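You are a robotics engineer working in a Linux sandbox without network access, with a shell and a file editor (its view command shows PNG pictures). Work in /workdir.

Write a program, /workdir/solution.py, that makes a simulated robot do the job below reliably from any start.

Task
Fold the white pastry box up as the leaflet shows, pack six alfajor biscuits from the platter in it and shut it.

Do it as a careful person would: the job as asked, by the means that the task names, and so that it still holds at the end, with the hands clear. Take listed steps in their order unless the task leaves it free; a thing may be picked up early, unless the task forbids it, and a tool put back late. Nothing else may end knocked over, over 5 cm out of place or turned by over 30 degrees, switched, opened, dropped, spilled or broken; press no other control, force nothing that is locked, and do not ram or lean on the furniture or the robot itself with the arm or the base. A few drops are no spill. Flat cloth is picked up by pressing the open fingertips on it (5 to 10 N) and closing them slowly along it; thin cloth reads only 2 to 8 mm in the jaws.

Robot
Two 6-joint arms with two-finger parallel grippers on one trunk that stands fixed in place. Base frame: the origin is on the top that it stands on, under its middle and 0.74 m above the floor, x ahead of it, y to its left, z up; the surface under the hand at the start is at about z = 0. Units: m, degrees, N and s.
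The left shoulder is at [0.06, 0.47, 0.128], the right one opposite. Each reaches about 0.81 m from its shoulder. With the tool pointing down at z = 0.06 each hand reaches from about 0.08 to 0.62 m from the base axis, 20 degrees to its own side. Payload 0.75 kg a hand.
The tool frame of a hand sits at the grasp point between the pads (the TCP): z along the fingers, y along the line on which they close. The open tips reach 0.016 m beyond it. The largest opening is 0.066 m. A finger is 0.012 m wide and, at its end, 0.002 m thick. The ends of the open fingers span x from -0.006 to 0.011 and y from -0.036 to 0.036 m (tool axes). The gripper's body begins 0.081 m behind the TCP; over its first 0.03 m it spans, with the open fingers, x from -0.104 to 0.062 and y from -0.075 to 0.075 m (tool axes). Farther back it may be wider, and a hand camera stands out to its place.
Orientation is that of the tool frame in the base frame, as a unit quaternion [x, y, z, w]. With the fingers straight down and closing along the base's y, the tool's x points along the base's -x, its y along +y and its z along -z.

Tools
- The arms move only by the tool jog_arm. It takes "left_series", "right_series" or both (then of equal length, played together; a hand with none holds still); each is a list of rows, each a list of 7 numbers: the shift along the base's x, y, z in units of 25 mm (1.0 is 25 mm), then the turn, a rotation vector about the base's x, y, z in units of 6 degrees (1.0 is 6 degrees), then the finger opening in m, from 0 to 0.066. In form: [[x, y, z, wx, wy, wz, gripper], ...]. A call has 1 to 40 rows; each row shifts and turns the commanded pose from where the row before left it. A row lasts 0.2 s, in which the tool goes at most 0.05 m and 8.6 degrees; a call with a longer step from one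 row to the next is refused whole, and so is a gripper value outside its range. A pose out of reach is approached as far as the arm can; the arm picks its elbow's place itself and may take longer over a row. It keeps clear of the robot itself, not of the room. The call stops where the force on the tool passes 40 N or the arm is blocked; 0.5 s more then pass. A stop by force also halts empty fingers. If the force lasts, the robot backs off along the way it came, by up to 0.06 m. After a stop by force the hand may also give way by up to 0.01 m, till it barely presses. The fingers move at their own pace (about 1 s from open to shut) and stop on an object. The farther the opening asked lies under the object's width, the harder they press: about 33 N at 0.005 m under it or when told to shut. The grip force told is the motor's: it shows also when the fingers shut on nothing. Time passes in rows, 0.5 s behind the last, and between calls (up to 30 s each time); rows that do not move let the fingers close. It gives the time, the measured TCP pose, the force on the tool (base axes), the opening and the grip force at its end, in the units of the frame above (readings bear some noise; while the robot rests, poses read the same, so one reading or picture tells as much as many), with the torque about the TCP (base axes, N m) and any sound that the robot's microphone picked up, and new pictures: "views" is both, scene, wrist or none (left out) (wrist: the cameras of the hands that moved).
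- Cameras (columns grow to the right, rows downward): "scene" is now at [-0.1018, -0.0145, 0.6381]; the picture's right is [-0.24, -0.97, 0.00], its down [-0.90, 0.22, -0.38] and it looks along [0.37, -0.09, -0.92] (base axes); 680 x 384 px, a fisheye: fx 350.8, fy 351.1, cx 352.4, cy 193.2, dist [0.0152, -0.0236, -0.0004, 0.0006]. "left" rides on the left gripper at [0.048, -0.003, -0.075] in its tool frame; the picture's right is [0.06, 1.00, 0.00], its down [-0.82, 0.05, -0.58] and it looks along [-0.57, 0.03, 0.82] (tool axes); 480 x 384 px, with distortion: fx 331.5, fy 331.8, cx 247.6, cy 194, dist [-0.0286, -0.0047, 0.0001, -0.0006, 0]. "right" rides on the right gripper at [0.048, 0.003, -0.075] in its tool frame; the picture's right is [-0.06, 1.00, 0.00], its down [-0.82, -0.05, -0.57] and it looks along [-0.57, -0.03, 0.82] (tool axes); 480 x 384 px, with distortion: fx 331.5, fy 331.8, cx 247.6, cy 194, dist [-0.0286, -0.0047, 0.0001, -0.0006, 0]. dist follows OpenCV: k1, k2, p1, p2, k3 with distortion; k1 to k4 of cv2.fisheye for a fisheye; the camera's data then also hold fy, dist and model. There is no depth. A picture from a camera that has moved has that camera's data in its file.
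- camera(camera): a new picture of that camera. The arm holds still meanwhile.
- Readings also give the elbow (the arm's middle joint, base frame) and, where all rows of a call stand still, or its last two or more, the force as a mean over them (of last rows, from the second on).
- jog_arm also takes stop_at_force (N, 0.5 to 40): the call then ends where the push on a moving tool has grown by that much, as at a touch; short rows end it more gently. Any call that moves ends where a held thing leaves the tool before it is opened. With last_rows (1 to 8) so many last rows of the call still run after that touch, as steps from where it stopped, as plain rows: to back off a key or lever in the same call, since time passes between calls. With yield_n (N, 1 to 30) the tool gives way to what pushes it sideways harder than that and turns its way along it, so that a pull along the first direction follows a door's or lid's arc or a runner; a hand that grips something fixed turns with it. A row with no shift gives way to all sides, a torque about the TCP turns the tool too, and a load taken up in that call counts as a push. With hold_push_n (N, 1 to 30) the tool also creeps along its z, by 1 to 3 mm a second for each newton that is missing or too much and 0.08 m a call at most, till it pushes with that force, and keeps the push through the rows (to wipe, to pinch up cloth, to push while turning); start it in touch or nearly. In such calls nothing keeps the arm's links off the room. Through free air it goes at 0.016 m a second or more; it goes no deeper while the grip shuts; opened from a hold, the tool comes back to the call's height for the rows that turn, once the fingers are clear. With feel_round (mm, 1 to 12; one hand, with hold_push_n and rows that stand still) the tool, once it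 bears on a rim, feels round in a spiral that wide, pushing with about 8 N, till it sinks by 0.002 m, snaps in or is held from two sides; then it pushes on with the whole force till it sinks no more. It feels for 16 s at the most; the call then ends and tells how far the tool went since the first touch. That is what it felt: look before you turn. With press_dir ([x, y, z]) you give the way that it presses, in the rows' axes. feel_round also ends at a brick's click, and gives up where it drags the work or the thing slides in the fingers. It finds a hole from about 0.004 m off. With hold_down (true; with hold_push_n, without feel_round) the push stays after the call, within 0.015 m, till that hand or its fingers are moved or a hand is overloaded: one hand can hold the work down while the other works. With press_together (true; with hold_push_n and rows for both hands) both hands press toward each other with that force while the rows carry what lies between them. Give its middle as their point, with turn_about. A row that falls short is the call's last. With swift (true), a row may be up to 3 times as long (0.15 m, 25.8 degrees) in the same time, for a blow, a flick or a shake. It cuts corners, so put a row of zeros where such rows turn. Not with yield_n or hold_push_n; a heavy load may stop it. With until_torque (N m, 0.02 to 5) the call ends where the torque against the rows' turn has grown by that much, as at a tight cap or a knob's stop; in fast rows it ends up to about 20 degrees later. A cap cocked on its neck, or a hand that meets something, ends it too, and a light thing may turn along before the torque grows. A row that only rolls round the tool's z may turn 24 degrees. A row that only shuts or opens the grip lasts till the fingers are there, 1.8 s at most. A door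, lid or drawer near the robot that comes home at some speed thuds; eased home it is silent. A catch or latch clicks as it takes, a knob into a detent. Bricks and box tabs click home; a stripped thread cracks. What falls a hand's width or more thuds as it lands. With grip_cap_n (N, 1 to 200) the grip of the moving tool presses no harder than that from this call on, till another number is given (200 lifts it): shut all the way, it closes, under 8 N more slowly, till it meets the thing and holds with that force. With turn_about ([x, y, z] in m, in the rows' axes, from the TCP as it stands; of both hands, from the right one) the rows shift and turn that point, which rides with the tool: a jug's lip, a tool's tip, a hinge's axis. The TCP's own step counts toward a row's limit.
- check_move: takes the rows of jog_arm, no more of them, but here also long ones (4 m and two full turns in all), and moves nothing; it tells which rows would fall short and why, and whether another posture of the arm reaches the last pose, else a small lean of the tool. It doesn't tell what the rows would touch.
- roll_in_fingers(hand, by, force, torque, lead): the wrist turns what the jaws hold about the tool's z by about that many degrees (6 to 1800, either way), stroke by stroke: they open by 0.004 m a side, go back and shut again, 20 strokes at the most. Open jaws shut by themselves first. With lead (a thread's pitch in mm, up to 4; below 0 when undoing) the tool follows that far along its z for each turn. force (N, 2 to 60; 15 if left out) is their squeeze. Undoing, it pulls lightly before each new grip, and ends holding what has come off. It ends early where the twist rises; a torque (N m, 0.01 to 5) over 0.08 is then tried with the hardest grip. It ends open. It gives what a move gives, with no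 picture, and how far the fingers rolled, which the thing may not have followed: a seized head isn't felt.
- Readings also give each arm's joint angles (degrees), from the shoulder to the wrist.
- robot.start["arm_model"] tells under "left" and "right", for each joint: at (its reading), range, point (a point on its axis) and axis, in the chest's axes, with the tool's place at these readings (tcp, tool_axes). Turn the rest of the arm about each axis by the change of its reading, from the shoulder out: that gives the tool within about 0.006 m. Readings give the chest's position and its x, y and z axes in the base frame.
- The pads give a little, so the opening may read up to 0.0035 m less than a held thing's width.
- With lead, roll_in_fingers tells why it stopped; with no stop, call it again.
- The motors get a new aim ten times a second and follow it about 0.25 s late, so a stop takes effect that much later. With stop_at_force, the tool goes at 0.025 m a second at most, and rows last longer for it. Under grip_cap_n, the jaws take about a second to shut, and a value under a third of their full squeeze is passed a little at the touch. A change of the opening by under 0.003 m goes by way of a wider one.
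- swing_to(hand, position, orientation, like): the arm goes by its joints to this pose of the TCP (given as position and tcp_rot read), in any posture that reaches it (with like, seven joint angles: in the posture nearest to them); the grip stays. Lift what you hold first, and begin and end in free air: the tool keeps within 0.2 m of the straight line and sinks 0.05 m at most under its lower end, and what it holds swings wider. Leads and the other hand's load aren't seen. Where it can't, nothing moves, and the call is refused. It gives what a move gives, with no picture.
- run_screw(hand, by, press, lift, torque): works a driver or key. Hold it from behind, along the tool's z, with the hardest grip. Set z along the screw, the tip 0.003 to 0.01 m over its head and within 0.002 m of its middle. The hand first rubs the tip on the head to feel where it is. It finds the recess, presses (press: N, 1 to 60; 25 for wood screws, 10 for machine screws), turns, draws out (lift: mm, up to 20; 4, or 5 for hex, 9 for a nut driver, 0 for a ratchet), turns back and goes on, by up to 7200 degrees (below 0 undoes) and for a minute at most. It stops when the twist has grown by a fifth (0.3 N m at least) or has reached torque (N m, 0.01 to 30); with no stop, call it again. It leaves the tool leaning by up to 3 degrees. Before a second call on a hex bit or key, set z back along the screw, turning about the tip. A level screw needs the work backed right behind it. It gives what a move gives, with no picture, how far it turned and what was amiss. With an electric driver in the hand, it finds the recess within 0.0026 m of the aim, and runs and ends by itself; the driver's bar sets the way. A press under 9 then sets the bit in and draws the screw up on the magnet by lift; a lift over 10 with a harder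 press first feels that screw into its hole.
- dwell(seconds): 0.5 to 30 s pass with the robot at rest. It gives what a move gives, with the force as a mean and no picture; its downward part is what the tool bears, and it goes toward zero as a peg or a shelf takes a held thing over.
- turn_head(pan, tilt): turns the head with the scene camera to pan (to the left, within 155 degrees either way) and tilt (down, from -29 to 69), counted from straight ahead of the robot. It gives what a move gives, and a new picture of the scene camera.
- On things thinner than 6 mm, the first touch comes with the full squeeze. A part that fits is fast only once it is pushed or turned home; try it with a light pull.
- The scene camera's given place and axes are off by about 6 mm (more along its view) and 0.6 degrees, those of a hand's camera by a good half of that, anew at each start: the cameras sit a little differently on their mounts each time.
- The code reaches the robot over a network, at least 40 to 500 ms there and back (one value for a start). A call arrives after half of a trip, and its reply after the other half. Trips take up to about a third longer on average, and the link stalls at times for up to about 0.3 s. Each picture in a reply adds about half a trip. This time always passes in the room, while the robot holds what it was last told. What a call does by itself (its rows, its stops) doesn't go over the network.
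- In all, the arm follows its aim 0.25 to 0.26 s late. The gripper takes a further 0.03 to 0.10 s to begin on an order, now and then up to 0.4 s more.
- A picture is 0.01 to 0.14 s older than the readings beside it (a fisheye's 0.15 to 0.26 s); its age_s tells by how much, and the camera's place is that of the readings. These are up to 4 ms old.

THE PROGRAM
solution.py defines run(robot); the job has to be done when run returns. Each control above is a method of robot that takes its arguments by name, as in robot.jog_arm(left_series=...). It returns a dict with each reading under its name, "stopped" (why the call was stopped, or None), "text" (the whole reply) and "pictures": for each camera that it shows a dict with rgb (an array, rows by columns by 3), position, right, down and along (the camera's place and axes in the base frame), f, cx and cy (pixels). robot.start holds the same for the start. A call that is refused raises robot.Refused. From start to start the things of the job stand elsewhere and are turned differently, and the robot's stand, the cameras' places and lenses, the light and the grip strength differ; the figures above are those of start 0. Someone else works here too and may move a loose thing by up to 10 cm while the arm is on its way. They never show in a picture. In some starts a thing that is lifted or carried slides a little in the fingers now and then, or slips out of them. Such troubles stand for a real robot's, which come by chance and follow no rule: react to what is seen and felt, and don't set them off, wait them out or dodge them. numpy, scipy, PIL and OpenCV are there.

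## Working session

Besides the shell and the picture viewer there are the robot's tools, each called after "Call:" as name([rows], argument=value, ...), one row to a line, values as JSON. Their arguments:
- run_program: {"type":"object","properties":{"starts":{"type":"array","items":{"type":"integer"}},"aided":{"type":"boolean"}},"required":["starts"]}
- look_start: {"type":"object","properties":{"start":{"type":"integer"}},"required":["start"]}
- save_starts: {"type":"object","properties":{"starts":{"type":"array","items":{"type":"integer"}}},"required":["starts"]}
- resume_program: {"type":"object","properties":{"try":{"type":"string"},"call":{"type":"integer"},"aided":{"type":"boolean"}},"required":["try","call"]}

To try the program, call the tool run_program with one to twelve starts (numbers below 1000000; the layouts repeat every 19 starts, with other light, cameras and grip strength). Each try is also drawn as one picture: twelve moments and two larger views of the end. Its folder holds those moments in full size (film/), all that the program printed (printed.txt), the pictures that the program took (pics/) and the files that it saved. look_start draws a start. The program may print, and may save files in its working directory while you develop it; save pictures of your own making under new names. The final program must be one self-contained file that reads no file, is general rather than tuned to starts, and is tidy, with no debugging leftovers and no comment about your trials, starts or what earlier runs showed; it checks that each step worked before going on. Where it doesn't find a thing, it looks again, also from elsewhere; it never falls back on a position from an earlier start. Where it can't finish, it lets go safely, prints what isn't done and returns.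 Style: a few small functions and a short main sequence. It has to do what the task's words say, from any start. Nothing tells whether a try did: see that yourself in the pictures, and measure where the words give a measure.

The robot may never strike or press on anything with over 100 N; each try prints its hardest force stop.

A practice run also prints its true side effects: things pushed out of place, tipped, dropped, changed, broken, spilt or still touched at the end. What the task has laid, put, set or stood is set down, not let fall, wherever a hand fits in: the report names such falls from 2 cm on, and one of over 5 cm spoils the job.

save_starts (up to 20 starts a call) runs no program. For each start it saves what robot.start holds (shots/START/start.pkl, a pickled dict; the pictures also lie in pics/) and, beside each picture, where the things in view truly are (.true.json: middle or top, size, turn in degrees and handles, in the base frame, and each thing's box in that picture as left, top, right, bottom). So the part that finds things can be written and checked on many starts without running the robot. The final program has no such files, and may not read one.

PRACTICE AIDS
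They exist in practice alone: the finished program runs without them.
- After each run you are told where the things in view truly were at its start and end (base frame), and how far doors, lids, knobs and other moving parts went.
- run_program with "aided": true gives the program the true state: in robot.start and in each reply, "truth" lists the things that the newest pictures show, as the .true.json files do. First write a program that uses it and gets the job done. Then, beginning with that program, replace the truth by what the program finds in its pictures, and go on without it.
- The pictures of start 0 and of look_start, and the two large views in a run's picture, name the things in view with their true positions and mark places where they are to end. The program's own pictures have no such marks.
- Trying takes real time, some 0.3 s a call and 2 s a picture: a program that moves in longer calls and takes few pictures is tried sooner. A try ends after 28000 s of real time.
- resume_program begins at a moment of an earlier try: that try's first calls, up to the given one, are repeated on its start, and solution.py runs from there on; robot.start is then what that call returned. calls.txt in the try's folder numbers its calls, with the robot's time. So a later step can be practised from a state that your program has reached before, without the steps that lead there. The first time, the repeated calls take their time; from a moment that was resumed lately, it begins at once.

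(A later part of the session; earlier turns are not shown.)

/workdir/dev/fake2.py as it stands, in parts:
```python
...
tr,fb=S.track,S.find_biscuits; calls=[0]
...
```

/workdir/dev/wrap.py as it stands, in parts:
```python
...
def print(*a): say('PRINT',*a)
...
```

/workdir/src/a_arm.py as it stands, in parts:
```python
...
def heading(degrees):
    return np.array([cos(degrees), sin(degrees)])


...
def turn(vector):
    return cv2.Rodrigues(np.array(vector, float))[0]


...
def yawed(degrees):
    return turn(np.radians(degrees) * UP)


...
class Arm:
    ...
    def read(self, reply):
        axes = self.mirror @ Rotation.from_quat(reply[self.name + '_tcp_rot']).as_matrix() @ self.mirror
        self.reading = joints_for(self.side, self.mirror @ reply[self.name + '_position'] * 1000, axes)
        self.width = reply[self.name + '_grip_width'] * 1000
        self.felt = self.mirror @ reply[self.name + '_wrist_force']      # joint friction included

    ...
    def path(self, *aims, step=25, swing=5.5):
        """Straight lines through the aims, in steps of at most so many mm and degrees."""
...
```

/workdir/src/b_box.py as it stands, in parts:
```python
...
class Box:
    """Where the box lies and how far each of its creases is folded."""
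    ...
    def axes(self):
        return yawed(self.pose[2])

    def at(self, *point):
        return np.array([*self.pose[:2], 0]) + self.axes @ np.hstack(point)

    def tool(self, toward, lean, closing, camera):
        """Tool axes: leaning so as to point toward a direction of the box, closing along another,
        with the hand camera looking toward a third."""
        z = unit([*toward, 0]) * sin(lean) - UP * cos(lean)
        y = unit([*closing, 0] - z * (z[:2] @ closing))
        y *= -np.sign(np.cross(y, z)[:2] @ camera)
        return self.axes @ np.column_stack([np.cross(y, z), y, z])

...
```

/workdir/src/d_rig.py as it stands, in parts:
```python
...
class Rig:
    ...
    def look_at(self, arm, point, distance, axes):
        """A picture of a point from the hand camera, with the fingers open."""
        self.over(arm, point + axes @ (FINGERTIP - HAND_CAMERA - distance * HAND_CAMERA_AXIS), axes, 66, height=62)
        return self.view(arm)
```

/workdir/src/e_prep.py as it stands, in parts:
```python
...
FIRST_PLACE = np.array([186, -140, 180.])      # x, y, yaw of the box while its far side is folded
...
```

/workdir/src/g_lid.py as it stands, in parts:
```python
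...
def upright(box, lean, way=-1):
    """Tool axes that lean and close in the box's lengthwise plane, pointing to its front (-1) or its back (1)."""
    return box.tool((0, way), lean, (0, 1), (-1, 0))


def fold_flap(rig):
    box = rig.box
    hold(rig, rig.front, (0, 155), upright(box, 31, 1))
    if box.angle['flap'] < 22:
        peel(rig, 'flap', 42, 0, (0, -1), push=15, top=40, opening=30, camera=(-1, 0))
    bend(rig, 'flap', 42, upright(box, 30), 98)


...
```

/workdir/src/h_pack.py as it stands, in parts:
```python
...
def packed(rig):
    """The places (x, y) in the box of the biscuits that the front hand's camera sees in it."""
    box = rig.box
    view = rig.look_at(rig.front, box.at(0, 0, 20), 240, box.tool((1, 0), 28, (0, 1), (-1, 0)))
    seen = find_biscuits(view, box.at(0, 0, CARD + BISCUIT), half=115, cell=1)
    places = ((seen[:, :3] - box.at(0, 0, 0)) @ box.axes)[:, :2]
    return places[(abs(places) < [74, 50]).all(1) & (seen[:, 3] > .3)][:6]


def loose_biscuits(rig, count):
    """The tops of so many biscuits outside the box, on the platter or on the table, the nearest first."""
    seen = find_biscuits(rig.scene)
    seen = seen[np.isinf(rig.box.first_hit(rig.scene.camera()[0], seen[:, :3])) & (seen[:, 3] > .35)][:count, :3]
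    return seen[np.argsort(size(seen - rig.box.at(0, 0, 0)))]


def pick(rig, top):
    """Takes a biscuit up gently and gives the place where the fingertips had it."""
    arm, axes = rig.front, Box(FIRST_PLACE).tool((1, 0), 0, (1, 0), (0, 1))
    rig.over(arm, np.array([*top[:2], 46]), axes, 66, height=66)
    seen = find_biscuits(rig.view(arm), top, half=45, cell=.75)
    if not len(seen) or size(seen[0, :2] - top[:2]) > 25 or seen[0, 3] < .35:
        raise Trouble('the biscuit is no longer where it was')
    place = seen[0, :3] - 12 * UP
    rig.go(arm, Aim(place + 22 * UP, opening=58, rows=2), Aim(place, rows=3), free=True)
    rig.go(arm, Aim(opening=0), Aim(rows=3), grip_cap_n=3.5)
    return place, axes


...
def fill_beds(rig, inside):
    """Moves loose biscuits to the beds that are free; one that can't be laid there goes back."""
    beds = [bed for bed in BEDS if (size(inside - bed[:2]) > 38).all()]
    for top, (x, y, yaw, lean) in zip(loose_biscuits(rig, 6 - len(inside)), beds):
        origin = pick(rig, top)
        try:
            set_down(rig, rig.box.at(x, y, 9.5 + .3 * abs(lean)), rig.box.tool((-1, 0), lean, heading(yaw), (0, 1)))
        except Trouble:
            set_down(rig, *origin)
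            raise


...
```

```bash
cd /workdir; cat dev/wrap.py dev/fake2.py dev/fakehook.py; cat dev/mk2.sh dev/last.sh; ls dev; ls runs | tail -20
```

```text
# ======== development harness ========
import os, sys, pickle, traceback
from scipy.spatial import cKDTree
np.set_printoptions(suppress=True,linewidth=250,precision=1)
FAKE='FAKE' in os.environ; _TXT=[]; _BIS=[]; _NOTES=[]
def say(*a): _TXT.append(' '.join(str(x) for x in a))
_v=lambda v,d=0:'('+' '.join(f'{x:.{d}f}' for x in v).replace('-0 ','0 ')+')'
def note(*a): _NOTES.append((len(_W.log)-1,*a))
def _bx(x,y,z,st=12):
    g=[np.linspace(a,b,max(2,int(abs(b-a)/st)+2)) for a,b in (x,y,z)]; P=np.stack(np.meshgrid(*g,indexing='ij'),-1).reshape(-1,3)
    return P[(np.isin(P[:,0],x))|(np.isin(P[:,1],y))|(np.isin(P[:,2],z))]
_BODY=np.vstack([_bx((-28,35),(-75,75),(-81,-111)),_bx((-30,30),(-36,36),(-111,-225)),_bx((-104,-28),(-22,22),(-81,-135)),_bx((38,62),(-10,10),(-66,-88))])
def _fing(g):
    o=[]
    for z in np.linspace(16,-80,25):
        f=lambda *v:np.interp(-z,[-16,40,80],v)
        o+=[(x,s*(g/2+y),z) for s in(-1,1) for x in (f(-1.5,-12,-23),f(10,21,33)) for y in (f(0,4.5,9),f(2,18,30))]
    return np.array(o)
def _cloud(a,q,g):
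    p,R,P,A=chain(a.side,q); t=np.linspace(0,1,16)[:,None]; d=unit(P[3]-P[2]); u=unit(np.cross(d,[0,0,1])); v=np.cross(d,u)
    arm=np.vstack([P[2]+(P[3]-P[2])*t+30*w for w in (u,-u,v,-v)])
    return np.vstack([_BODY@R.T+p,arm]),_fing(g)@R.T+p
_LIM=np.radians([[-175,175],[-104,70],[-88,88],[-175,175],[-105,126],[-175,175]])
def _check(G,paths,free):
    n=max(map(len,paths.values())); worst={}; fr=G.box.frames()
    def mark(k,v,lim,i):
        if v<lim and v<worst.get(k,(1e9,))[0]: worst[k]=(v,i)
    last={a:a.joints for a in G.arms}
    for i in range(n):
        C=[]
        for a in G.arms:
            if a in paths: p,R,g=paths[a][min(i,len(paths[a])-1)][:3]; q=joints_for(a.side,p-R@FINGERTIP,R)
            else: q,g=a.joints,a.opening
            b,f=_cloud(a,q,g); C.append(np.vstack([b,f])); k='F' if a.side>0 else 'K'
            if a not in paths: continue
            mark(k+' jump',-np.degrees(abs(q-last[a]).max()),-20,i); last[a]=q
            mark(k+' reach',606-size(chain(a.side,q)[2][3]-[60,470*a.side,128]),20,i); mark(k+' q5',np.degrees(q[4]),15,i)
            m=np.degrees(np.minimum(q-_LIM[:,0],_LIM[:,1]-q)); mark(k+f' lim{m.argmin()+1}',m.min(),4,i)
            mark(k+' table',b[:,2].min(),20,i)
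            mark(k+' pole',(np.hypot(b[:,0]+.16*b[:,2],b[:,1])-28-12*(b[:,2]<110)).min(),15,i)
            mark(k+' base',np.hypot(b[:len(_BODY),0]-60,b[:len(_BODY),1]-470*a.side).min()-92,15,i)
            if G.mirror[1,1]<0: c=C[-1]; mark(k+' leaflet',.8*(397+.29*(235+c[:,1])+.71*c[:,2]-c[:,0]+(c[:,1]<-290)*999).min(),12,i)
            for nm,(R,t) in fr.items():
                o=PANELS[nm][1]; lo,hi=[*o.min(0),0],[*o.max(0),3]
                l=(b-t)@R; mark(f'{k} {nm}',size(l-np.clip(l,lo,hi)).min(),10,i)
                if free and i>2 and R[2,2]<.99: l=(f-t)@R; mark(f'{k} finger {nm}',size(l-np.clip(l,lo,hi)).min(),4,i)
        mark('hands',cKDTree(C[0]).query(C[1])[0].min(),20,i)
    G.worst=worst
    if worst: say('   !!',', '.join(f'{k} {v:.0f}@{i}/{n}' for k,(v,i) in worst.items()))
_ab=lambda n:{'far wing':'FWg','near wing':'NWg'}.get(n) or ''.join(w[0] for w in n.split()).upper()
def _truth(G,r,state={}):
    "true box pose and angles in the planning frame"
    T={x['name'][17:]:x for x in r.get('truth',[]) if x['name'].startswith('white pastry box')}; f=G.mirror[1,1]; old=dict(state)
    for n,x in T.items():
        n=n.replace('lid ','').replace('left','far' if f>0 else 'near').replace('right','near' if f>0 else 'far')
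        if 'now' in x: state[n]=x['now']
    A=[];B=[]
    if '' in T: A.append(0); B.append(complex(*T['']['centre'][:2])); state['tilt']=T['']['tilt']
    for n,h in (('front wall',-66.5j),('back wall',66.8j),('left side',-89),('right side',89),('lid',116.8j),('lid flap',239.3j),('wall top',-116.5j)):
        if n in T and T[n]['pivot'][2]<.003: A.append(h); B.append(complex(*T[n]['pivot'][:2]))
    if len(A)>1:
        A=np.array(A); B=np.array(B)*1000; a=np.angle(((B-B.mean())*(A-A.mean()).conj()).sum()); c=B.mean()-A.mean()*np.exp(1j*a)
        state['pose']=np.array([c.real,c.imag*f,(np.degrees(a) if f>0 else 180-np.degrees(a))%360])
    bis=[f"b{_v(np.array(x['centre'])*[1000,1000*f,1000])}" for x in r.get('truth',[]) if x['name'].startswith('alfajor') and min([size(np.array(x['centre'])-c) for c in _BIS]+[1])>.003 and not _BIS.append(np.array(x['centre']))]
    news=' '.join(f'{_ab(n)}={v:.0f}' for n,v in state.items() if n!='pose' and round(v)!=round(old.get(n,0)))
    if 'pose' in state and abs(state['pose']-old.get('pose',0)).max()>1.2: news+=f" B{_v(state['pose'])}"
    elif 'pose' in old: state['pose']=old['pose'] if len(A)<2 else state['pose']
    return state,news+' '+' '.join(bis) if bis else news
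def _caller():
    return '>'.join(f.name for f in traceback.extract_stack()[:-2] if f.name not in('run','go','together','main','attempt','step','work','fold_tray','fold_lid','get_ready') and f.name[0] not in '<_')[-24:]
_play0=Rig.play
def _play(G,paths,free=False,**k):
    if FAKE: _check(G,paths,free)
    bad=''
    try: _play0(G,paths,free,**k)
    except Trouble as e: bad=str(e); raise
    finally:
        r=G.reply; s=f"{len(_W.log)-1} t{r['time']:.0f} {_caller()}"
        for a in paths:
            p=a.planned()[0]; s+=f" {'F' if a.side>0 else 'K'}{_v(p)} e{_v(a.measured()[0]-p,1)} f{_v(G.mirror@r[a.name+'_wrist_force'])} g{a.width:.0f}"
        say(s,bad,r.get('heard',''),'|',_truth(G,r)[1])
Rig.play=_play
_view0=Rig.view
def _view(G,arm=None):
    v=_view0(G,arm); st,news=_truth(G,_W.log[-1][2])
    note('view',arm.side if arm else 0,dict(flip=G.mirror[1,1],pose=G.box.pose.copy(),angle=dict(G.box.angle),head=G.head.copy(),zero=[a.zero.copy() for a in G.arms],mount=[a.mount.copy() for a in G.arms],truth=dict(st)))
    if news: say('   seen |',news)
    return v
Rig.view=_view
_find0=Rig.find_box
def _find(G,*a,**k):
    old=G.box.pose.copy(); v=_find0(G,*a,**k); st=_truth(G,_W.log[-1][2])[0]; d=G.box.pose-st.get('pose',G.box.pose); d[2]=wrap(d[2])
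    say(f'{len(_W.log)-1}    box',_v(G.box.pose),'moved',_v(G.box.pose-old,1),'err',_v(d,1),'share %.2f'%edge_share(G.box,G.scene),*[f'{_ab(n)} {G.box.angle[n]:.0f}/{st.get(n,0):.0f}' for w in a for n in w[0]]); return v
_att0=Rig.attempt
def _att(G,action,*a,**k):
    say('##',action.__name__,*[x for x in a if isinstance(x,str)],G.effort); return _att0(G,action,*a,**k)
Rig.attempt=_att
_packed0=packed
def packed(G):
    v=_packed0(G); say('   packed',*[_v(p) for p in v]); return v
Rig.find_box=_find
class _Log:
    def __init__(s,robot):
        s._r=robot; s.start=robot.start; s.Refused=robot.Refused; s.log=[('start',{},robot.start)]
    def __getattr__(s,name):
        f=getattr(s._r,name)
        def g(**k):
            r=f(**k); s.log.append((name,k,r)); return r
        return g
def print(*a): say('PRINT',*a)
_run=run
def run(robot):
    w=globals()['_W']=_Log(robot)
    try: _run(w)
    except Exception: say(traceback.format_exc()[-400:])
    finally:
        def slim(r):
            r=dict(r); r.pop('text',None)
            if 'pictures' in r: r['pictures']={c:{**p,'rgb':cv2.imencode('.png',np.ascontiguousarray(p['rgb']))[1]} for c,p in r['pictures'].items()}
            return r
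        if not FAKE: pickle.dump([(n,k,slim(r)) for n,k,r in w.log],open('log.pkl','wb')); pickle.dump(_NOTES,open('notes.pkl','wb'))
        open('log.txt','w').write('\n'.join(_TXT)+'\n')
"offline stand-in: follows commands, pictures replaced by belief; checks clearances"
import sys,os,pickle,importlib.util,numpy as np
os.environ['FAKE']='1'
spec=importlib.util.spec_from_file_location('sol','/workdir/solution.py'); S=importlib.util.module_from_spec(spec); spec.loader.exec_module(S)
class Fake:
    Refused=KeyError
    def __init__(s,start):
        s.start=start; s.r={k:v for k,v in start.items() if k!='pictures'}
        s.cmd={n:(np.array(start[n+'_position'])*1000,S.Rotation.from_quat(start[n+'_tcp_rot']).as_matrix()) for n in ('left','right')}
    def jog_arm(s,**k):
        r=s.r=dict(s.r); r['stopped']=None; r['heard']=''
        for n,sd in (('left',1),('right',-1)):
            p,R=s.cmd[n]; assert len(k[n+'_series'])<=40
            for w in k[n+'_series']: p=p+25*np.array(w[:3]); R=S.turn(np.radians(w[3:6])*6)@R
            s.cmd[n]=p,R; q=S.joints_for(sd,p,R); p,R=S.chain(sd,q+S.sag_and_friction(*S.chain(sd,q))[0])[:2]; N=len(k[n+'_series'])
            p=p+S.UP*max(0,2-(p+R@S.FINGERTIP)[2])
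            r[n+'_position']=p/1000; r[n+'_tcp_rot']=S.Rotation.from_matrix(R).as_quat(); r[n+'_grip_width']=w[6]
        r['time']+=.2*N+.7; return r
    def camera(s,camera): return {**s.r,'pictures':s.start['pictures']}
    def __getattr__(s,n): return lambda **k:s.r
S.Arm.learn=lambda s:None
tr,fb=S.track,S.find_biscuits; calls=[0]
def track(box,view,*a):
    calls[0]+=1
    return tr(box,view,*a) if calls[0]<3 else 1
S.track=track
if os.path.exists('/workdir/dev/fakehook.py'): exec(open('/workdir/dev/fakehook.py').read())
os.chdir('/tmp')
for st in sys.argv[1:]:
    calls[0]=0; S._TXT.clear()
    f=Fake(pickle.load(open(f'/workdir/shots/{st}/start.pkl','rb'))); S.run(f); L=S._TXT; print('== start',st,'time',round(f.r['time']),'calls',len(S._W.log))
    for i,l in enumerate(L):
        if '!!' in l or 'PRINT' in l or 'Error' in l: print(l,'  <<',L[i+1].split('e(')[0][:60] if i+1<len(L) else '')
S.calibrate=lambda rig,n:[S.survey(rig,a,n) for a in rig.arms]
S.edge_share=lambda *a:1
S.gauge=lambda box,view,choices: box.angle.update(S.FRONT_WAYS[-1]) if choices[0] is S.FRONT_WAYS else None
S.check_held=lambda a:None
def _pk(G,o=S._packed0):
    o(G); return np.zeros((6,2))
S._packed0=_pk
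def _fb(view,middle=(220,0,26),half=400,cell=1.5):
    return fb(view) if half==400 else np.array([[*middle,1.]])
S.find_biscuits=_fb
cd /workdir; cat src/*.py "$@" dev/wrap.py > solution.py; python3 -m py_compile solution.py
d=$(ls -d /workdir/runs/* | tail -1); echo $d; sed 's/fold_//g; s/ t[0-9]* / /; s/  */ /g; s/(the readings.*one//' $d/log.txt | cut -c1-${1:-150}
C6.pkl
X6.pkl
box.py
chk.py
core.py
core_old.py
dyn.py
dyn2.py
dyn3.py
e1.py
e10.py
e11.py
e12.py
e13.py
e2.py
e3.py
e4.py
e5.py
e6.py
e7.py
e8.py
e9.py
fake.py
fake2.py
fake3.py
fakehook.py
fing.py
fit0.py
fit1.py
g1.py
g2.py
geo.py
kin.py
last.sh
lib.py
lib0.py
logwrap.py
mk.sh
mk2.sh
ops.py
ops2.py
ops2_v1.py
ops_v1.py
room.py
sheet.py
show.sh
st.py
state.py
stiff.py
wrap.py
x1.py
x2.py
x3.py
y1.py
042_start18
042_start4
042_start5
042_start7
042_start9
043_start12
044_start12
044_start13
044_start14
044_start17
044_start4
044_start5
045_start13
046_start13
047_start13
048_start13
049_start13
050_start13
051_start13
052_start13
```

```bash
cd /workdir; python3 - <<'E'
import re
s=open('src/h_pack.py').read()
s=s.replace("""    view = rig.look_at(rig.front, box.at(0, 0, 20), 240, box.tool((1, 0), 28, (0, 1), (-1, 0)))""",
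"""    view = rig.look_at(rig.front, box.at(0, 0, 20), 220, box.tool((1, .6), 30, (0, 1), (-1, 0)))""")
s=s.replace("""    arm, axes = rig.front, Box(FIRST_PLACE).tool((1, 0), 0, (1, 0), (0, 1))
""","""    arm, axes = rig.front, carrying(Box(FIRST_PLACE))
""")
s=s.replace("""def pick(rig, top):""",'''def carrying(box, yaw=0, lean=0):
    """The axes of the tool that holds a biscuit, turned and tilted by so many degrees."""
    return turn(np.radians(lean) * box.axes[:, 1]) @ yawed(yaw) @ box.tool((0, 1), 12, (1, 0), (0, 1))


def pick(rig, top):''')
s=s.replace("rig.box.tool((-1, 0), lean, heading(yaw), (0, 1)))","carrying(rig.box, yaw, lean))")
open('src/h_pack.py','w').write(s)
E
python3 - <<'E'
import sys; sys.path.insert(0,'/workdir')
exec(''.join(open('/workdir/src/'+f).read() for f in ('a_arm.py','b_box.py','c_see.py','d_rig.py','e_prep.py','h_pack.py')))
b=Box([235,-22,187]); np.set_printoptions(precision=2,suppress=True)
print(b.axes.T@carrying(b,0,10)); print(b.axes.T@b.tool((-1,0),10,(1,0),(0,1)))
E
bash dev/mk2.sh; (python3 dev/fake2.py 13 > /tmp/f13.txt &  python3 dev/fake2.py 5 > /tmp/f5.txt; wait); grep -h -E "==|reach|PRINT|Error|pack|set_down|pick|shut" /tmp/f13.txt /tmp/f5.txt | cut -c1-170 | head -70
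```

```text
[[-0.04 -0.98 -0.17]
 [-0.98  0.    0.21]
 [-0.2   0.17 -0.96]]
[[ 0.   -0.98 -0.17]
 [-1.   -0.    0.  ]
 [ 0.    0.17 -0.98]]
== start 13 time 760 calls 355
   !! F reach 17@0/19   << 1 t4 begin>park F(280 280 150) 
   !! F reach 17@16/21   << 243 t550 fold_flap>hold>over F(257 -186 10) 
   !! F reach 16@6/7   << 257 t577 lift F(257 -186 72) 
PRINT fill_beds: the place is out of reach   << 321 t705 pack>let_go F(225 -41 118) 
   !! F q5 14@22/23   << 328 t720 shut>shut_lid>over F(227 27 65) 
   !! F q5 13@1/5   << 329 t722 shut>shut_lid F(227 27 57) 
   !! K flap 5@3/4   << 332 t730 shut>shut_lid K(254 -170 71) 
   !! K lid 1@1/4, K flap 0@1/4   << 333 t732 shut>shut_lid K(250 -141 82) 
   !! K lid 0@0/3, K flap 0@0/3, K far wing 0@1/3   << 334 t733 shut>shut_lid K(247 -115 86) 
   !! K lid 0@1/2, K flap 0@0/2, K far wing 0@0/2   << 335 t734 shut>shut_lid K(244 -97 83) 
   !! K lid 0@1/2, K flap 0@0/2, K far wing 0@0/2   << 336 t735 shut>shut_lid K(243 -86 78) 
   !! K lid 0@0/1, K flap 5@0/1, K far wing 9@0/1   << 337 t736 shut>shut_lid K(242 -80 71) 
   !! K lid 0@0/2, K flap 7@1/2, K far wing 6@1/2   << 338 t737 shut>shut_lid K(241 -76 64) 
   !! F q5 13@0/10   << 339 t740 shut>shut_lid F(226 35 127) 
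   !! K lid 1@0/2, K flap 7@1/2, K far wing 6@1/2   << 340 t741 shut>shut_lid F(226 32 117) 
   !! K lid 1@1/2, K flap 7@0/2, K far wing 6@0/2   << 341 t742 shut>shut_lid F(226 28 107) 
   !! K lid 1@0/2, K flap 7@1/2, K far wing 6@1/2   << 342 t743 shut>shut_lid F(227 21 101) 
   !! K lid 0@0/2, K far wing 8@0/2   << 343 t744 shut>shut_lid F(228 17 93) 
   !! K lid 3@0/2   << 344 t745 shut>shut_lid F(228 19 81) 
PRINT The box is folded, packed with six biscuits and shut.   << 
== start 5 time 812 calls 371
   !! F reach 19@2/3   << 194 t453 fold_front>lift F(218 -78 72) 
   !! F reach 19@0/2   << 196 t456 lift F(218 -78 72) 
   !! F reach 3@16/21   << 266 t616 fold_flap>hold>over F(257 -200 10) 
   !! F reach 13@0/4   << 267 t618 fold_flap>hold F(257 -200 3) 
   !! F reach 13@0/1   << 268 t619 fold_flap>hold F(257 -200 3) 
   !! F reach 13@0/1   << 269 t619 fold_flap>hold F(257 -200 3) 
   !! F reach 13@0/5   << 272 t626 fold_flap>peel K(272 -311 2) 
   !! F reach 13@0/5   << 274 t632 fold_flap>peel K(272 -309 35) 
   !! F reach 3@6/7   << 280 t644 lift F(257 -200 72) 
   !! F reach 20@0/22   << 281 t649 park F(280 280 150) 
PRINT fill_beds: the place is out of reach   << 337 t757 pack>let_go F(194 -6 119) 
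   !! F q5 14@21/22   << 344 t772 shut>shut_lid>over F(227 12 65) 
   !! F q5 13@1/5   << 345 t774 shut>shut_lid F(227 12 57) 
   !! K flap 5@3/4   << 348 t782 shut>shut_lid K(254 -184 71) 
   !! K lid 1@1/4, K flap 0@1/4   << 349 t784 shut>shut_lid K(250 -155 82) 
   !! K lid 0@0/3, K flap 0@0/3, K far wing 0@1/3   << 350 t785 shut>shut_lid K(247 -129 86) 
   !! K lid 0@1/2, K flap 0@0/2, K far wing 0@0/2   << 351 t786 shut>shut_lid K(244 -112 83) 
   !! K lid 0@1/2, K flap 0@0/2, K far wing 0@0/2   << 352 t787 shut>shut_lid K(243 -101 78) 
   !! K lid 0@0/1, K flap 5@0/1, K far wing 9@0/1   << 353 t788 shut>shut_lid K(242 -94 71) 
   !! K lid 0@0/2, K flap 7@1/2, K far wing 6@1/2   << 354 t789 shut>shut_lid K(241 -91 64) 
   !! F q5 13@0/10   << 355 t792 shut>shut_lid F(226 20 127) 
   !! K lid 1@1/2, K flap 7@0/2, K far wing 6@0/2   << 356 t793 shut>shut_lid F(226 18 117) 
   !! K lid 1@1/2, K flap 7@0/2, K far wing 6@0/2   << 357 t794 shut>shut_lid F(226 14 107) 
   !! K lid 1@0/2, K flap 7@1/2, K far wing 6@1/2   << 358 t795 shut>shut_lid F(227 7 101) 
   !! K lid 0@0/2, K far wing 8@0/2   << 359 t796 shut>shut_lid F(228 3 93) 
   !! K lid 3@0/2   << 360 t797 shut>shut_lid F(228 5 81) 
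PRINT The box is folded, packed with six biscuits and shut.   << 
```

```bash
cd /workdir; cat >> dev/fakehook.py <<'E'
def _lb(G,n,o=S.loose_biscuits):
    v=o(G,n); print('loose',v.round().tolist(),fb(G.scene)[:8].round(2).tolist()); return v
S.loose_biscuits=_lb
E
python3 dev/fake2.py 5 | grep loose
```

```text
loose [[225.0, 94.0, 26.0], [156.0, 124.0, 26.0], [254.0, 161.0, 26.0], [186.0, 191.0, 26.0], [504.0, -64.0, 26.0], [117.0, 221.0, 26.0]] [[224.95, 93.57, 26.0, 0.95], [253.61, 161.07, 26.0, 0.94], [185.88, 190.95, 26.0, 0.94], [156.02, 123.51, 26.0, 0.93], [116.88, 220.85, 26.0, 0.93], [504.0, -64.31, 26.0, 0.45], [539.82, 52.88, 26.0, 0.44], [88.46, 153.63, 26.0, 0.43]]
```

```bash
cd /workdir; python3 - <<'E'
s=open('src/h_pack.py').read()
s=s.replace("& (seen[:, 3] > .35)][:count, :3]","& (seen[:, 3] > .55)][:count, :3]")
open('src/h_pack.py','w').write(s)
s=open('src/g_lid.py').read()
s=s.replace("upright(box, 31, 1))","upright(box, 36, 1))")
open('src/g_lid.py','w').write(s)
s=open('dev/fakehook.py').read()
s=s[:s.index('def _lb')]
open('dev/fakehook.py','w').write(s)
E
bash dev/mk2.sh; (python3 dev/fake2.py 13 > /tmp/f13.txt &  python3 dev/fake2.py 5 > /tmp/f5.txt; wait); grep -h -E "==|reach|PRINT|Error|pack|set_down|pick|fold_flap>hold" /tmp/f13.txt /tmp/f5.txt | cut -c1-170 | head -30
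```

```text
== start 13 time 757 calls 354
   !! F reach 17@0/19   << 1 t4 begin>park F(280 280 150) 
   !! F far back ear 8@1/4, F near back ear 8@1/4   << 244 t551 fold_flap>hold F(257 -186 3) 
   !! F far back ear 8@0/1, F near back ear 8@0/1   << 245 t552 fold_flap>hold F(257 -186 3) 
   !! F far back ear 8@0/1, F near back ear 8@0/1   << 246 t553 fold_flap>hold F(257 -186 3) 
PRINT The box is folded, packed with six biscuits and shut.   << 
== start 5 time 824 calls 377
   !! F reach 19@2/3   << 194 t453 fold_front>lift F(218 -78 72) 
   !! F reach 19@0/2   << 196 t456 lift F(218 -78 72) 
   !! F far back ear 8@1/4, F near back ear 8@1/4   << 267 t618 fold_flap>hold F(257 -200 3) 
   !! F far back ear 8@0/1, F near back ear 8@0/1   << 268 t619 fold_flap>hold F(257 -200 3) 
   !! F far back ear 8@0/1, F near back ear 8@0/1   << 269 t619 fold_flap>hold F(257 -200 3) 
   !! F far back ear 8@0/7, F near back ear 8@0/7, F reach 20@6/7   << 280 t644 lift F(257 -200 72) 
PRINT The box is folded, packed with six biscuits and shut.   << 
```

```bash
cd /workdir; sed -i 's/upright(box, 36, 1))/upright(box, 33, 1))/' src/g_lid.py; bash dev/mk2.sh
```

```text
(no output)
```

Call:
run_program(starts=[0,1,3,4,5,8,12,13,14,16,17,18], aided=true)

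```text
start 0: the program ran to its end; ended at 406 s after 164 calls; force stops 0; side effects: none; picture: runs/053_start0/film.png
truly, at the start (base frame, m): white pastry box middle [0.152, -0.103, 0.002], turned 86.0 degrees; alfajor biscuit middle [0.182, 0.134, 0.017], turned 107.0 degrees; white pastry box inside top [0.15, -0.102, 0.003], turned 86.0 degrees; alfajor biscuit middle [0.098, 0.199, 0.017], turned -103.0 degrees; alfajor biscuit middle [0.107, 0.125, 0.017], turned -153.0 degrees; alfajor biscuit middle [0.247, 0.217, 0.017], turned 57.0 degrees; alfajor biscuit middle [0.256, 0.143, 0.017], turned 7.0 degrees; alfajor biscuit middle [0.173, 0.208, 0.017], turned 157.0 degrees; white pastry box right front ear middle [0.252, 0.004, 0.002], turned to -0.0 degrees (shut 90.0, open 0.0); white pastry box wall top middle [0.271, -0.112, 0.002], turned to -0.0 degrees (shut 90.0, open 0.0); white pastry box inner wall middle [0.299, -0.114, 0.002], turned to -0.0 degrees (shut 90.0, open 0.0); white pastry box front wall middle [0.243, -0.109, 0.002], turned to -0.0 degrees (shut 90.0, open 0.0); white pastry box right side middle [0.16, 0.011, 0.002], turned to -0.0 degrees (shut 90.0, open 0.0); platter middle [0.177, 0.171, 0.006], turned 97.0 degrees; white pastry box left front ear middle [0.235, -0.223, 0.002], turned to -0.0 degrees (shut 90.0, open 0.0); white pastry box right back ear middle [0.069, 0.018, 0.002], turned to 0.0 degrees (shut 90.0, open 0.0)
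truly, at the end (base frame, m): white pastry box middle [0.234, -0.145, 0.002], turned -179.0 degrees; alfajor biscuit middle [0.182, 0.134, 0.017], turned 107.0 degrees; white pastry box inside top [0.234, -0.147, 0.003], turned -179.0 degrees; alfajor biscuit middle [0.098, 0.199, 0.017], turned -103.0 degrees; alfajor biscuit middle [0.107, 0.125, 0.017], turned -153.0 degrees; alfajor biscuit middle [0.247, 0.217, 0.017], turned 57.0 degrees; alfajor biscuit middle [0.256, 0.143, 0.017], turned 7.0 degrees; alfajor biscuit middle [0.173, 0.208, 0.017], turned 157.0 degrees; white pastry box lid flap middle [0.239, -0.405, 0.002], turned to 0.3 degrees (shut 90.0, open 0.0); white pastry box lid middle [0.238, -0.323, 0.002], turned to -0.0 degrees (shut 90.0, open 0.0); white pastry box left lid wing middle [0.341, -0.324, 0.002], turned to 0.3 degrees (shut 90.0, open 0.0); white pastry box left back ear middle [0.343, -0.23, 0.025], turned to -33.3 degrees (shut 90.0, open 0.0); white pastry box back wall middle [0.236, -0.237, 0.002], turned to 0.0 degrees (shut 90.0, open 0.0); platter middle [0.177, 0.171, 0.006], turned 97.0 degrees; white pastry box right lid wing middle [0.135, -0.329, 0.002], turned to 0.3 degrees (shut 90.0, open 0.0); white pastry box right back ear middle [0.13, -0.232, 0.027], turned to -39.1 degrees (shut 90.0, open 0.0)
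truly, parts that move: white pastry box right front ear turns from 90 (shut) to 0 (open) degrees: -0 at the start, -75.3 to 0.1 on the way, -39.1 at the end; white pastry box wall top turns from 90 (shut) to 0 (open) degrees: -0 at the start, -0.2 to -0 on the way, -0.1 at the end; white pastry box inner wall turns from 90 (shut) to 0 (open) degrees: -0 at the start, -0 to 0.3 on the way, 0.1 at the end; white pastry box front wall turns from 90 (shut) to 0 (open) degrees: -0 at the start, -0 to 0.1 on the way, 0.1 at the end; white pastry box right side turns from 90 (shut) to 0 (open) degrees: -0 at the start, -0 to 160.2 on the way, 92.9 at the end; white pastry box left front ear turns from 90 (shut) to 0 (open) degrees: -0 at the start, -69.5 to 0.3 on the way, -33.3 at the end; white pastry box right back ear turns from 90 (shut) to 0 (open) degrees: 0 at the start, -75.3 to 0.3 on the way, -39.1 at the end; white pastry box left side turns from 90 (shut) to 0 (open) degrees: -0 at the start, -0.1 to 158.9 on the way, 83.8 at the end

start 1: the program ran to its end; ended at 348 s after 130 calls; force stops 0; side effects: none; picture: runs/053_start1/film.png
truly, at the start (base frame, m): white pastry box middle [0.249, -0.073, 0.002], turned -173.0 degrees; alfajor biscuit middle [0.264, 0.237, 0.017], turned 57.0 degrees; white pastry box inside top [0.249, -0.074, 0.003], turned -173.0 degrees; alfajor biscuit middle [0.124, 0.145, 0.017], turned -153.0 degrees; alfajor biscuit middle [0.273, 0.164, 0.017], turned 7.0 degrees; alfajor biscuit middle [0.115, 0.219, 0.017], turned -103.0 degrees; alfajor biscuit middle [0.199, 0.154, 0.017], turned 107.0 degrees; alfajor biscuit middle [0.189, 0.228, 0.017], turned 157.0 degrees; white pastry box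 lid flap middle [0.28, -0.331, 0.002], turned to 0.0 degrees (shut 90.0, open 0.0); white pastry box left lid wing middle [0.373, -0.24, 0.002], turned to 0.0 degrees (shut 90.0, open 0.0); white pastry box lid middle [0.27, -0.25, 0.002], turned to -0.0 degrees (shut 90.0, open 0.0); platter middle [0.194, 0.191, 0.006], turned 97.0 degrees; white pastry box right lid wing middle [0.168, -0.265, 0.002], turned to 0.0 degrees (shut 90.0, open 0.0); white pastry box left back ear middle [0.373, -0.149, 0.002], turned to 0.0 degrees (shut 90.0, open 0.0); white pastry box back wall middle [0.26, -0.164, 0.002], turned to -0.0 degrees (shut 90.0, open 0.0); white pastry box inner wall middle [0.231, 0.074, 0.002], turned to -0.0 degrees (shut 90.0, open 0.0)
truly, at the end (base frame, m): white pastry box middle [0.189, -0.138, 0.002], turned 179.0 degrees; alfajor biscuit middle [0.264, 0.237, 0.017], turned 57.0 degrees; white pastry box inside top [0.188, -0.14, 0.003], turned 179.0 degrees; alfajor biscuit middle [0.124, 0.145, 0.017], turned -153.0 degrees; alfajor biscuit middle [0.273, 0.164, 0.017], turned 7.0 degrees; alfajor biscuit middle [0.115, 0.219, 0.017], turned -103.0 degrees; alfajor biscuit middle [0.199, 0.154, 0.017], turned 107.0 degrees; alfajor biscuit middle [0.189, 0.228, 0.017], turned 157.0 degrees; white pastry box left lid wing middle [0.29, -0.321, 0.002], turned to 0.2 degrees (shut 90.0, open 0.0); white pastry box lid flap middle [0.186, -0.399, 0.002], turned to 0.3 degrees (shut 90.0, open 0.0); white pastry box lid middle [0.186, -0.317, 0.002], turned to -0.0 degrees (shut 90.0, open 0.0); platter middle [0.194, 0.191, 0.006], turned 97.0 degrees; white pastry box left back ear middle [0.301, -0.231, 0.002], turned to 0.1 degrees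 (shut 90.0, open 0.0); white pastry box back wall middle [0.187, -0.23, 0.002], turned to 0.0 degrees (shut 90.0, open 0.0); white pastry box right lid wing middle [0.083, -0.319, 0.002], turned to 0.3 degrees (shut 90.0, open 0.0); white pastry box left side middle [0.303, -0.14, 0.002], turned to 0.0 degrees (shut 90.0, open 0.0)
truly, parts that move: white pastry box lid flap turns from 90 (shut) to 0 (open) degrees: 0 at the start, 0 to 0.3 on the way, 0.3 at the end; white pastry box left lid wing turns from 90 (shut) to 0 (open) degrees: 0 at the start, 0 to 0.2 on the way, 0.2 at the end; white pastry box lid turns from 90 (shut) to 0 (open) degrees: -0 at the start, -0 to 0.1 on the way, -0 at the end; white pastry box right lid wing turns from 90 (shut) to 0 (open) degrees: 0 at the start, 0 to 0.3 on the way, 0.3 at the end; white pastry box left back ear turns from 90 (shut) to 0 (open) degrees: 0 at the start, 0 to 0.2 on the way, 0.1 at the end; white pastry box back wall turns from 90 (shut) to 0 (open) degrees: -0 at the start, -0.1 to -0 on the way, 0 at the end; white pastry box inner wall turns from 90 (shut) to 0 (open) degrees: -0 at the start, -0 to 0.3 on the way, 0.2 at the end; white pastry box wall top turns from 90 (shut) to 0 (open) degrees: -0 at the start, -0.2 to -0 on the way, -0.2 at the end

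start 3: the program ran to its end; ended at 362 s after 130 calls; force stops 0; side effects: none; picture: runs/053_start3/film.png
truly, at the start (base frame, m): white pastry box middle [0.153, -0.173, 0.002], turned 161.0 degrees; alfajor biscuit middle [0.109, 0.113, 0.017], turned -148.0 degrees; white pastry box inside top [0.153, -0.175, 0.003], turned 161.0 degrees; alfajor biscuit middle [0.167, 0.201, 0.017], turned 162.0 degrees; alfajor biscuit middle [0.182, 0.128, 0.017], turned 112.0 degrees; alfajor biscuit middle [0.094, 0.185, 0.017], turned -98.0 degrees; alfajor biscuit middle [0.256, 0.144, 0.017], turned 12.0 degrees; alfajor biscuit middle [0.241, 0.216, 0.017], turned 62.0 degrees; white pastry box inner wall middle [0.201, -0.033, 0.002], turned to -0.0 degrees (shut 90.0, open 0.0); white pastry box left front ear middle [0.291, -0.122, 0.002], turned to -0.0 degrees (shut 90.0, open 0.0); white pastry box wall top middle [0.192, -0.059, 0.002], turned to -0.0 degrees (shut 90.0, open 0.0); white pastry box front wall middle [0.183, -0.086, 0.002], turned to -0.0 degrees (shut 90.0, open 0.0); white pastry box left side middle [0.261, -0.21, 0.002], turned to -0.0 degrees (shut 90.0, open 0.0); platter middle [0.175, 0.164, 0.006], turned 102.0 degrees; white pastry box right front ear middle [0.075, -0.049, 0.002], turned to -0.0 degrees (shut 90.0, open 0.0); white pastry box right side middle [0.045, -0.136, 0.002], turned to -0.0 degrees (shut 90.0, open 0.0)
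truly, at the end (base frame, m): white pastry box middle [0.185, -0.141, 0.002], turned 179.0 degrees; alfajor biscuit middle [0.109, 0.113, 0.017], turned -148.0 degrees; white pastry box inside top [0.185, -0.143, 0.003], turned 179.0 degrees; alfajor biscuit middle [0.167, 0.201, 0.017], turned 162.0 degrees; alfajor biscuit middle [0.182, 0.128, 0.017], turned 112.0 degrees; alfajor biscuit middle [0.094, 0.185, 0.017], turned -98.0 degrees; alfajor biscuit middle [0.256, 0.144, 0.017], turned 12.0 degrees; alfajor biscuit middle [0.241, 0.216, 0.017], turned 62.0 degrees; white pastry box left lid wing middle [0.284, -0.325, 0.002], turned to 0.2 degrees (shut 90.0, open 0.0); white pastry box lid middle [0.181, -0.32, 0.002], turned to 0.0 degrees (shut 90.0, open 0.0); white pastry box lid flap middle [0.179, -0.401, 0.002], turned to 0.2 degrees (shut 90.0, open 0.0); white pastry box left back ear middle [0.297, -0.235, 0.002], turned to 0.2 degrees (shut 90.0, open 0.0); platter middle [0.175, 0.164, 0.006], turned 102.0 degrees; white pastry box back wall middle [0.183, -0.233, 0.002], turned to -0.0 degrees (shut 90.0, open 0.0); white pastry box right lid wing middle [0.078, -0.32, 0.002], turned to 0.3 degrees (shut 90.0, open 0.0); white pastry box left side middle [0.299, -0.144, 0.002], turned to 0.0 degrees (shut 90.0, open 0.0)
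truly, parts that move: white pastry box inner wall turns from 90 (shut) to 0 (open) degrees: -0 at the start, -0 to 0.2 on the way, 0.1 at the end; white pastry box left front ear turns from 90 (shut) to 0 (open) degrees: -0 at the start, -0 to 0.1 on the way, 0 at the end; white pastry box wall top turns from 90 (shut) to 0 (open) degrees: -0 at the start, -0.1 to -0 on the way, -0.1 at the end; white pastry box front wall turns from 90 (shut) to 0 (open) degrees: -0 at the start, -0.1 to 0.1 on the way, 0 at the end; white pastry box left side turns from 90 (shut) to 0 (open) degrees: -0 at the start, -0 to 0.3 on the way, 0 at the end; white pastry box right front ear turns from 90 (shut) to 0 (open) degrees: -0 at the start, -0 to -0 on the way, 0 at the end; white pastry box right side turns from 90 (shut) to 0 (open) degrees: -0 at the start, -0 to 0.2 on the way, 0.2 at the end; white pastry box left lid wing turns from 90 (shut) to 0 (open) degrees: 0 at the start, 0 to 0.2 on the way, 0.2 at the end

start 4: the program ran to its end; ended at 1181 s after 502 calls; force stops 2, the hardest at 40 N; side effects: none; picture: runs/053_start4/film.png
truly, at the start (base frame, m): white pastry box middle [0.165, -0.12, 0.002], turned 79.0 degrees; alfajor biscuit middle [0.172, 0.21, 0.017], turned 141.0 degrees; white pastry box inside top [0.163, -0.119, 0.003], turned 79.0 degrees; alfajor biscuit middle [0.246, 0.198, 0.017], turned 41.0 degrees; alfajor biscuit middle [0.097, 0.221, 0.017], turned -119.0 degrees; alfajor biscuit middle [0.234, 0.125, 0.017], turned -9.0 degrees; alfajor biscuit middle [0.086, 0.148, 0.017], turned -169.0 degrees; alfajor biscuit middle [0.16, 0.136, 0.017], turned 91.0 degrees; white pastry box left front ear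 middle [0.234, -0.249, 0.002], turned to -0.0 degrees (shut 90.0, open 0.0); platter middle [0.166, 0.173, 0.006], turned 81.0 degrees; white pastry box inner wall middle [0.31, -0.148, 0.002], turned to -0.0 degrees (shut 90.0, open 0.0); white pastry box wall top middle [0.283, -0.142, 0.002], turned to -0.0 degrees (shut 90.0, open 0.0); white pastry box left side middle [0.143, -0.232, 0.002], turned to -0.0 degrees (shut 90.0, open 0.0); white pastry box front wall middle [0.255, -0.137, 0.002], turned to -0.0 degrees (shut 90.0, open 0.0)
truly, at the end (base frame, m): white pastry box middle [0.235, -0.002, 0.002], turned -174.0 degrees; alfajor biscuit middle [0.29, -0.02, 0.012], turned -6.0 degrees; white pastry box inside top [0.235, -0.003, 0.003], turned -174.0 degrees; alfajor biscuit middle [0.285, 0.026, 0.012], turned 47.0 degrees; alfajor biscuit middle [0.178, 0.018, 0.012], turned -163.0 degrees; alfajor biscuit middle [0.236, -0.027, 0.012], turned 177.0 degrees; alfajor biscuit middle [0.234, 0.014, 0.012], turned -85.0 degrees; alfajor biscuit middle [0.217, 0.15, 0.017], turned 88.0 degrees; platter middle [0.166, 0.173, 0.006], turned 81.0 degrees; white pastry box wall top middle [0.228, 0.062, 0.052], turned to 84.7 degrees (shut 90.0, open 0.0); white pastry box lid flap middle [0.23, 0.05, 0.069], turned to 93.3 degrees (shut 90.0, open 0.0); white pastry box front wall middle [0.228, 0.065, 0.027], turned to 89.4 degrees (shut 90.0, open 0.0); white pastry box inner wall middle [0.229, 0.058, 0.028], turned to 94.4 degrees (shut 90.0, open 0.0); white pastry box right front ear middle [0.169, 0.055, 0.027], turned to 89.6 degrees (shut 90.0, open 0.0); white pastry box left side middle [0.324, 0.008, 0.027], turned to 89.5 degrees (shut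 90.0, open 0.0); white pastry box lid middle [0.236, -0.013, 0.07], turned to 76.5 degrees (shut 90.0, open 0.0)
truly, parts that move: white pastry box left front ear turns from 90 (shut) to 0 (open) degrees: -0 at the start, -60.6 to 167 on the way, 89.6 at the end; white pastry box inner wall turns from 90 (shut) to 0 (open) degrees: -0 at the start, -0 to 109.8 on the way, 94.4 at the end; white pastry box wall top turns from 90 (shut) to 0 (open) degrees: -0 at the start, -0.3 to 97.7 on the way, 84.7 at the end; white pastry box left side turns from 90 (shut) to 0 (open) degrees: -0 at the start, -0.1 to 156.6 on the way, 89.5 at the end; white pastry box front wall turns from 90 (shut) to 0 (open) degrees: -0 at the start, -0.1 to 91.3 on the way, 89.4 at the end; white pastry box left back ear turns from 90 (shut) to 0 (open) degrees: 0 at the start, -60.5 to 169.1 on the way, 89.3 at the end; white pastry box right side turns from 90 (shut) to 0 (open) degrees: -0 at the start, -0 to 155 on the way, 88.9 at the end; white pastry box right front ear turns from 90 (shut) to 0 (open) degrees: -0 at the start, -56.1 to 170.8 on the way, 89.6 at the end

start 5: the program ran to its end; ended at 351 s after 138 calls; force stops 0; side effects: none; picture: runs/053_start5/film.png
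truly, at the start (base frame, m): white pastry box middle [0.212, -0.137, 0.002], turned 97.0 degrees; alfajor biscuit middle [0.157, 0.129, 0.017], turned 76.0 degrees; white pastry box inside top [0.21, -0.137, 0.003], turned 97.0 degrees; alfajor biscuit middle [0.256, 0.166, 0.017], turned 26.0 degrees; alfajor biscuit middle [0.187, 0.197, 0.017], turned 126.0 degrees; alfajor biscuit middle [0.089, 0.159, 0.017], turned 176.0 degrees; alfajor biscuit middle [0.119, 0.227, 0.017], turned -134.0 degrees; alfajor biscuit middle [0.226, 0.099, 0.017], turned -24.0 degrees; white pastry box right front ear middle [0.29, -0.013, 0.002], turned to -0.0 degrees (shut 90.0, open 0.0); white pastry box right side middle [0.198, -0.024, 0.002], turned to -0.0 degrees (shut 90.0, open 0.0); white pastry box front wall middle [0.303, -0.126, 0.002], turned to -0.0 degrees (shut 90.0, open 0.0); white pastry box wall top middle [0.331, -0.123, 0.002], turned to -0.0 degrees (shut 90.0, open 0.0); white pastry box inner wall middle [0.359, -0.12, 0.002], turned to -0.0 degrees (shut 90.0, open 0.0); white pastry box right back ear middle [0.108, -0.035, 0.002], turned to 0.0 degrees (shut 90.0, open 0.0); platter middle [0.172, 0.163, 0.006], turned 66.0 degrees; white pastry box back wall middle [0.12, -0.148, 0.002], turned to -0.0 degrees (shut 90.0, open 0.0)
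truly, at the end (base frame, m): white pastry box middle [0.181, -0.144, 0.002], turned 177.0 degrees; alfajor biscuit middle [0.157, 0.129, 0.017], turned 76.0 degrees; white pastry box inside top [0.181, -0.146, 0.003], turned 177.0 degrees; alfajor biscuit middle [0.256, 0.166, 0.017], turned 26.0 degrees; alfajor biscuit middle [0.187, 0.197, 0.017], turned 126.0 degrees; alfajor biscuit middle [0.089, 0.159, 0.017], turned 176.0 degrees; alfajor biscuit middle [0.119, 0.227, 0.017], turned -134.0 degrees; alfajor biscuit middle [0.226, 0.099, 0.017], turned -24.0 degrees; white pastry box left lid wing middle [0.275, -0.331, 0.002], turned to 0.0 degrees (shut 90.0, open 0.0); white pastry box left back ear middle [0.284, -0.236, 0.025], turned to -33.9 degrees (shut 90.0, open 0.0); white pastry box lid middle [0.172, -0.322, 0.002], turned to 0.0 degrees (shut 90.0, open 0.0); white pastry box lid flap middle [0.168, -0.404, 0.002], turned to -0.0 degrees (shut 90.0, open 0.0); platter middle [0.172, 0.163, 0.006], turned 66.0 degrees; white pastry box back wall middle [0.177, -0.236, 0.002], turned to -0.0 degrees (shut 90.0, open 0.0); white pastry box left side middle [0.273, -0.149, 0.027], turned to 84.7 degrees (shut 90.0, open 0.0); white pastry box right lid wing middle [0.069, -0.319, 0.002], turned to 0.0 degrees (shut 90.0, open 0.0)
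truly, parts that move: white pastry box right front ear turns from 90 (shut) to 0 (open) degrees: -0 at the start, -0.1 to -0 on the way, 0 at the end; white pastry box right side turns from 90 (shut) to 0 (open) degrees: -0 at the start, -0.1 to 0.2 on the way, 0.2 at the end; white pastry box front wall turns from 90 (shut) to 0 (open) degrees: -0 at the start, -0.1 to 0.1 on the way, 0 at the end; white pastry box wall top turns from 90 (shut) to 0 (open) degrees: -0 at the start, -0.1 to -0 on the way, -0.1 at the end; white pastry box inner wall turns from 90 (shut) to 0 (open) degrees: -0 at the start, -0 to 0.2 on the way, 0.2 at the end; white pastry box right back ear turns from 90 (shut) to 0 (open) degrees: 0 at the start, 0 to 0.3 on the way, 0.3 at the end; white pastry box back wall turns from 90 (shut) to 0 (open) degrees: -0 at the start, -0 to 0.1 on the way, -0 at the end; white pastry box left side turns from 90 (shut) to 0 (open) degrees: 0 at the start, -0.1 to 159 on the way, 84.7 at the end

start 8: the program ran to its end; ended at 856 s after 359 calls; force stops 3, the hardest at 45 N; side effects: none; picture: runs/053_start8/film.png
truly, at the start (base frame, m): white pastry box middle [0.231, -0.151, 0.002], turned -145.0 degrees; alfajor biscuit middle [0.283, 0.246, 0.017], turned 43.0 degrees; white pastry box inside top [0.232, -0.153, 0.003], turned -145.0 degrees; alfajor biscuit middle [0.199, 0.182, 0.017], turned 93.0 degrees; alfajor biscuit middle [0.125, 0.191, 0.017], turned -167.0 degrees; alfajor biscuit middle [0.209, 0.255, 0.017], turned 143.0 degrees; alfajor biscuit middle [0.135, 0.265, 0.017], turned -117.0 degrees; alfajor biscuit middle [0.274, 0.172, 0.017], turned -7.0 degrees; white pastry box left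 front ear middle [0.271, -0.01, 0.002], turned to -0.0 degrees (shut 90.0, open 0.0); white pastry box left side middle [0.325, -0.085, 0.002], turned to 0.0 degrees (shut 90.0, open 0.0); white pastry box front wall middle [0.178, -0.076, 0.002], turned to -0.0 degrees (shut 90.0, open 0.0); white pastry box wall top middle [0.162, -0.053, 0.002], turned to -0.0 degrees (shut 90.0, open 0.0); white pastry box inner wall middle [0.146, -0.031, 0.002], turned to -0.0 degrees (shut 90.0, open 0.0); white pastry box left back ear middle [0.377, -0.16, 0.002], turned to 0.0 degrees (shut 90.0, open 0.0); platter middle [0.204, 0.219, 0.006], turned 83.0 degrees; white pastry box back wall middle [0.285, -0.226, 0.002], turned to -0.0 degrees (shut 90.0, open 0.0)
truly, at the end (base frame, m): white pastry box middle [0.233, -0.006, 0.002], turned -171.0 degrees; alfajor biscuit middle [0.288, -0.023, 0.012], turned 1.0 degrees; white pastry box inside top [0.233, -0.008, 0.003], turned -171.0 degrees; alfajor biscuit middle [0.183, -0.037, 0.012], turned 104.0 degrees; alfajor biscuit middle [0.281, 0.025, 0.012], turned -159.0 degrees; alfajor biscuit middle [0.175, 0.009, 0.012], turned 51.0 degrees; alfajor biscuit middle [0.234, -0.031, 0.012], turned -177.0 degrees; alfajor biscuit middle [0.229, 0.01, 0.012], turned -81.0 degrees; platter middle [0.204, 0.219, 0.006], turned 83.0 degrees; white pastry box wall top middle [0.223, 0.057, 0.052], turned to 82.7 degrees (shut 90.0, open 0.0); white pastry box front wall middle [0.223, 0.06, 0.027], turned to 89.5 degrees (shut 90.0, open 0.0); white pastry box inner wall middle [0.224, 0.053, 0.028], turned to 96.4 degrees (shut 90.0, open 0.0); white pastry box right front ear middle [0.164, 0.048, 0.027], turned to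 89.6 degrees (shut 90.0, open 0.0); white pastry box left side middle [0.321, 0.007, 0.027], turned to 89.5 degrees (shut 90.0, open 0.0); white pastry box lid middle [0.233, -0.011, 0.048], turned to 93.0 degrees (shut 90.0, open 0.0); white pastry box back wall middle [0.243, -0.072, 0.027], turned to 90.0 degrees (shut 90.0, open 0.0)
truly, parts that move: white pastry box left front ear turns from 90 (shut) to 0 (open) degrees: -0 at the start, -67.2 to 167.6 on the way, 89.6 at the end; white pastry box left side turns from 90 (shut) to 0 (open) degrees: 0 at the start, -0.1 to 158.2 on the way, 89.5 at the end; white pastry box front wall turns from 90 (shut) to 0 (open) degrees: -0 at the start, -0 to 91.3 on the way, 89.5 at the end; white pastry box wall top turns from 90 (shut) to 0 (open) degrees: -0 at the start, -0 to 98.2 on the way, 82.7 at the end; white pastry box inner wall turns from 90 (shut) to 0 (open) degrees: -0 at the start, -0 to 103 on the way, 96.4 at the end; white pastry box left back ear turns from 90 (shut) to 0 (open) degrees: 0 at the start, -67.1 to 169.1 on the way, 89.6 at the end; white pastry box back wall turns from 90 (shut) to 0 (open) degrees: -0 at the start, -0.7 to 90.5 on the way, 90 at the end; white pastry box right lid wing turns from 90 (shut) to 0 (open) degrees: 0 at the start, 0 to 172 on the way, 94.8 at the end

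start 12: the program ran to its end; ended at 1023 s after 397 calls; force stops 3, the hardest at 45 N; side effects: none; picture: runs/053_start12/film.png
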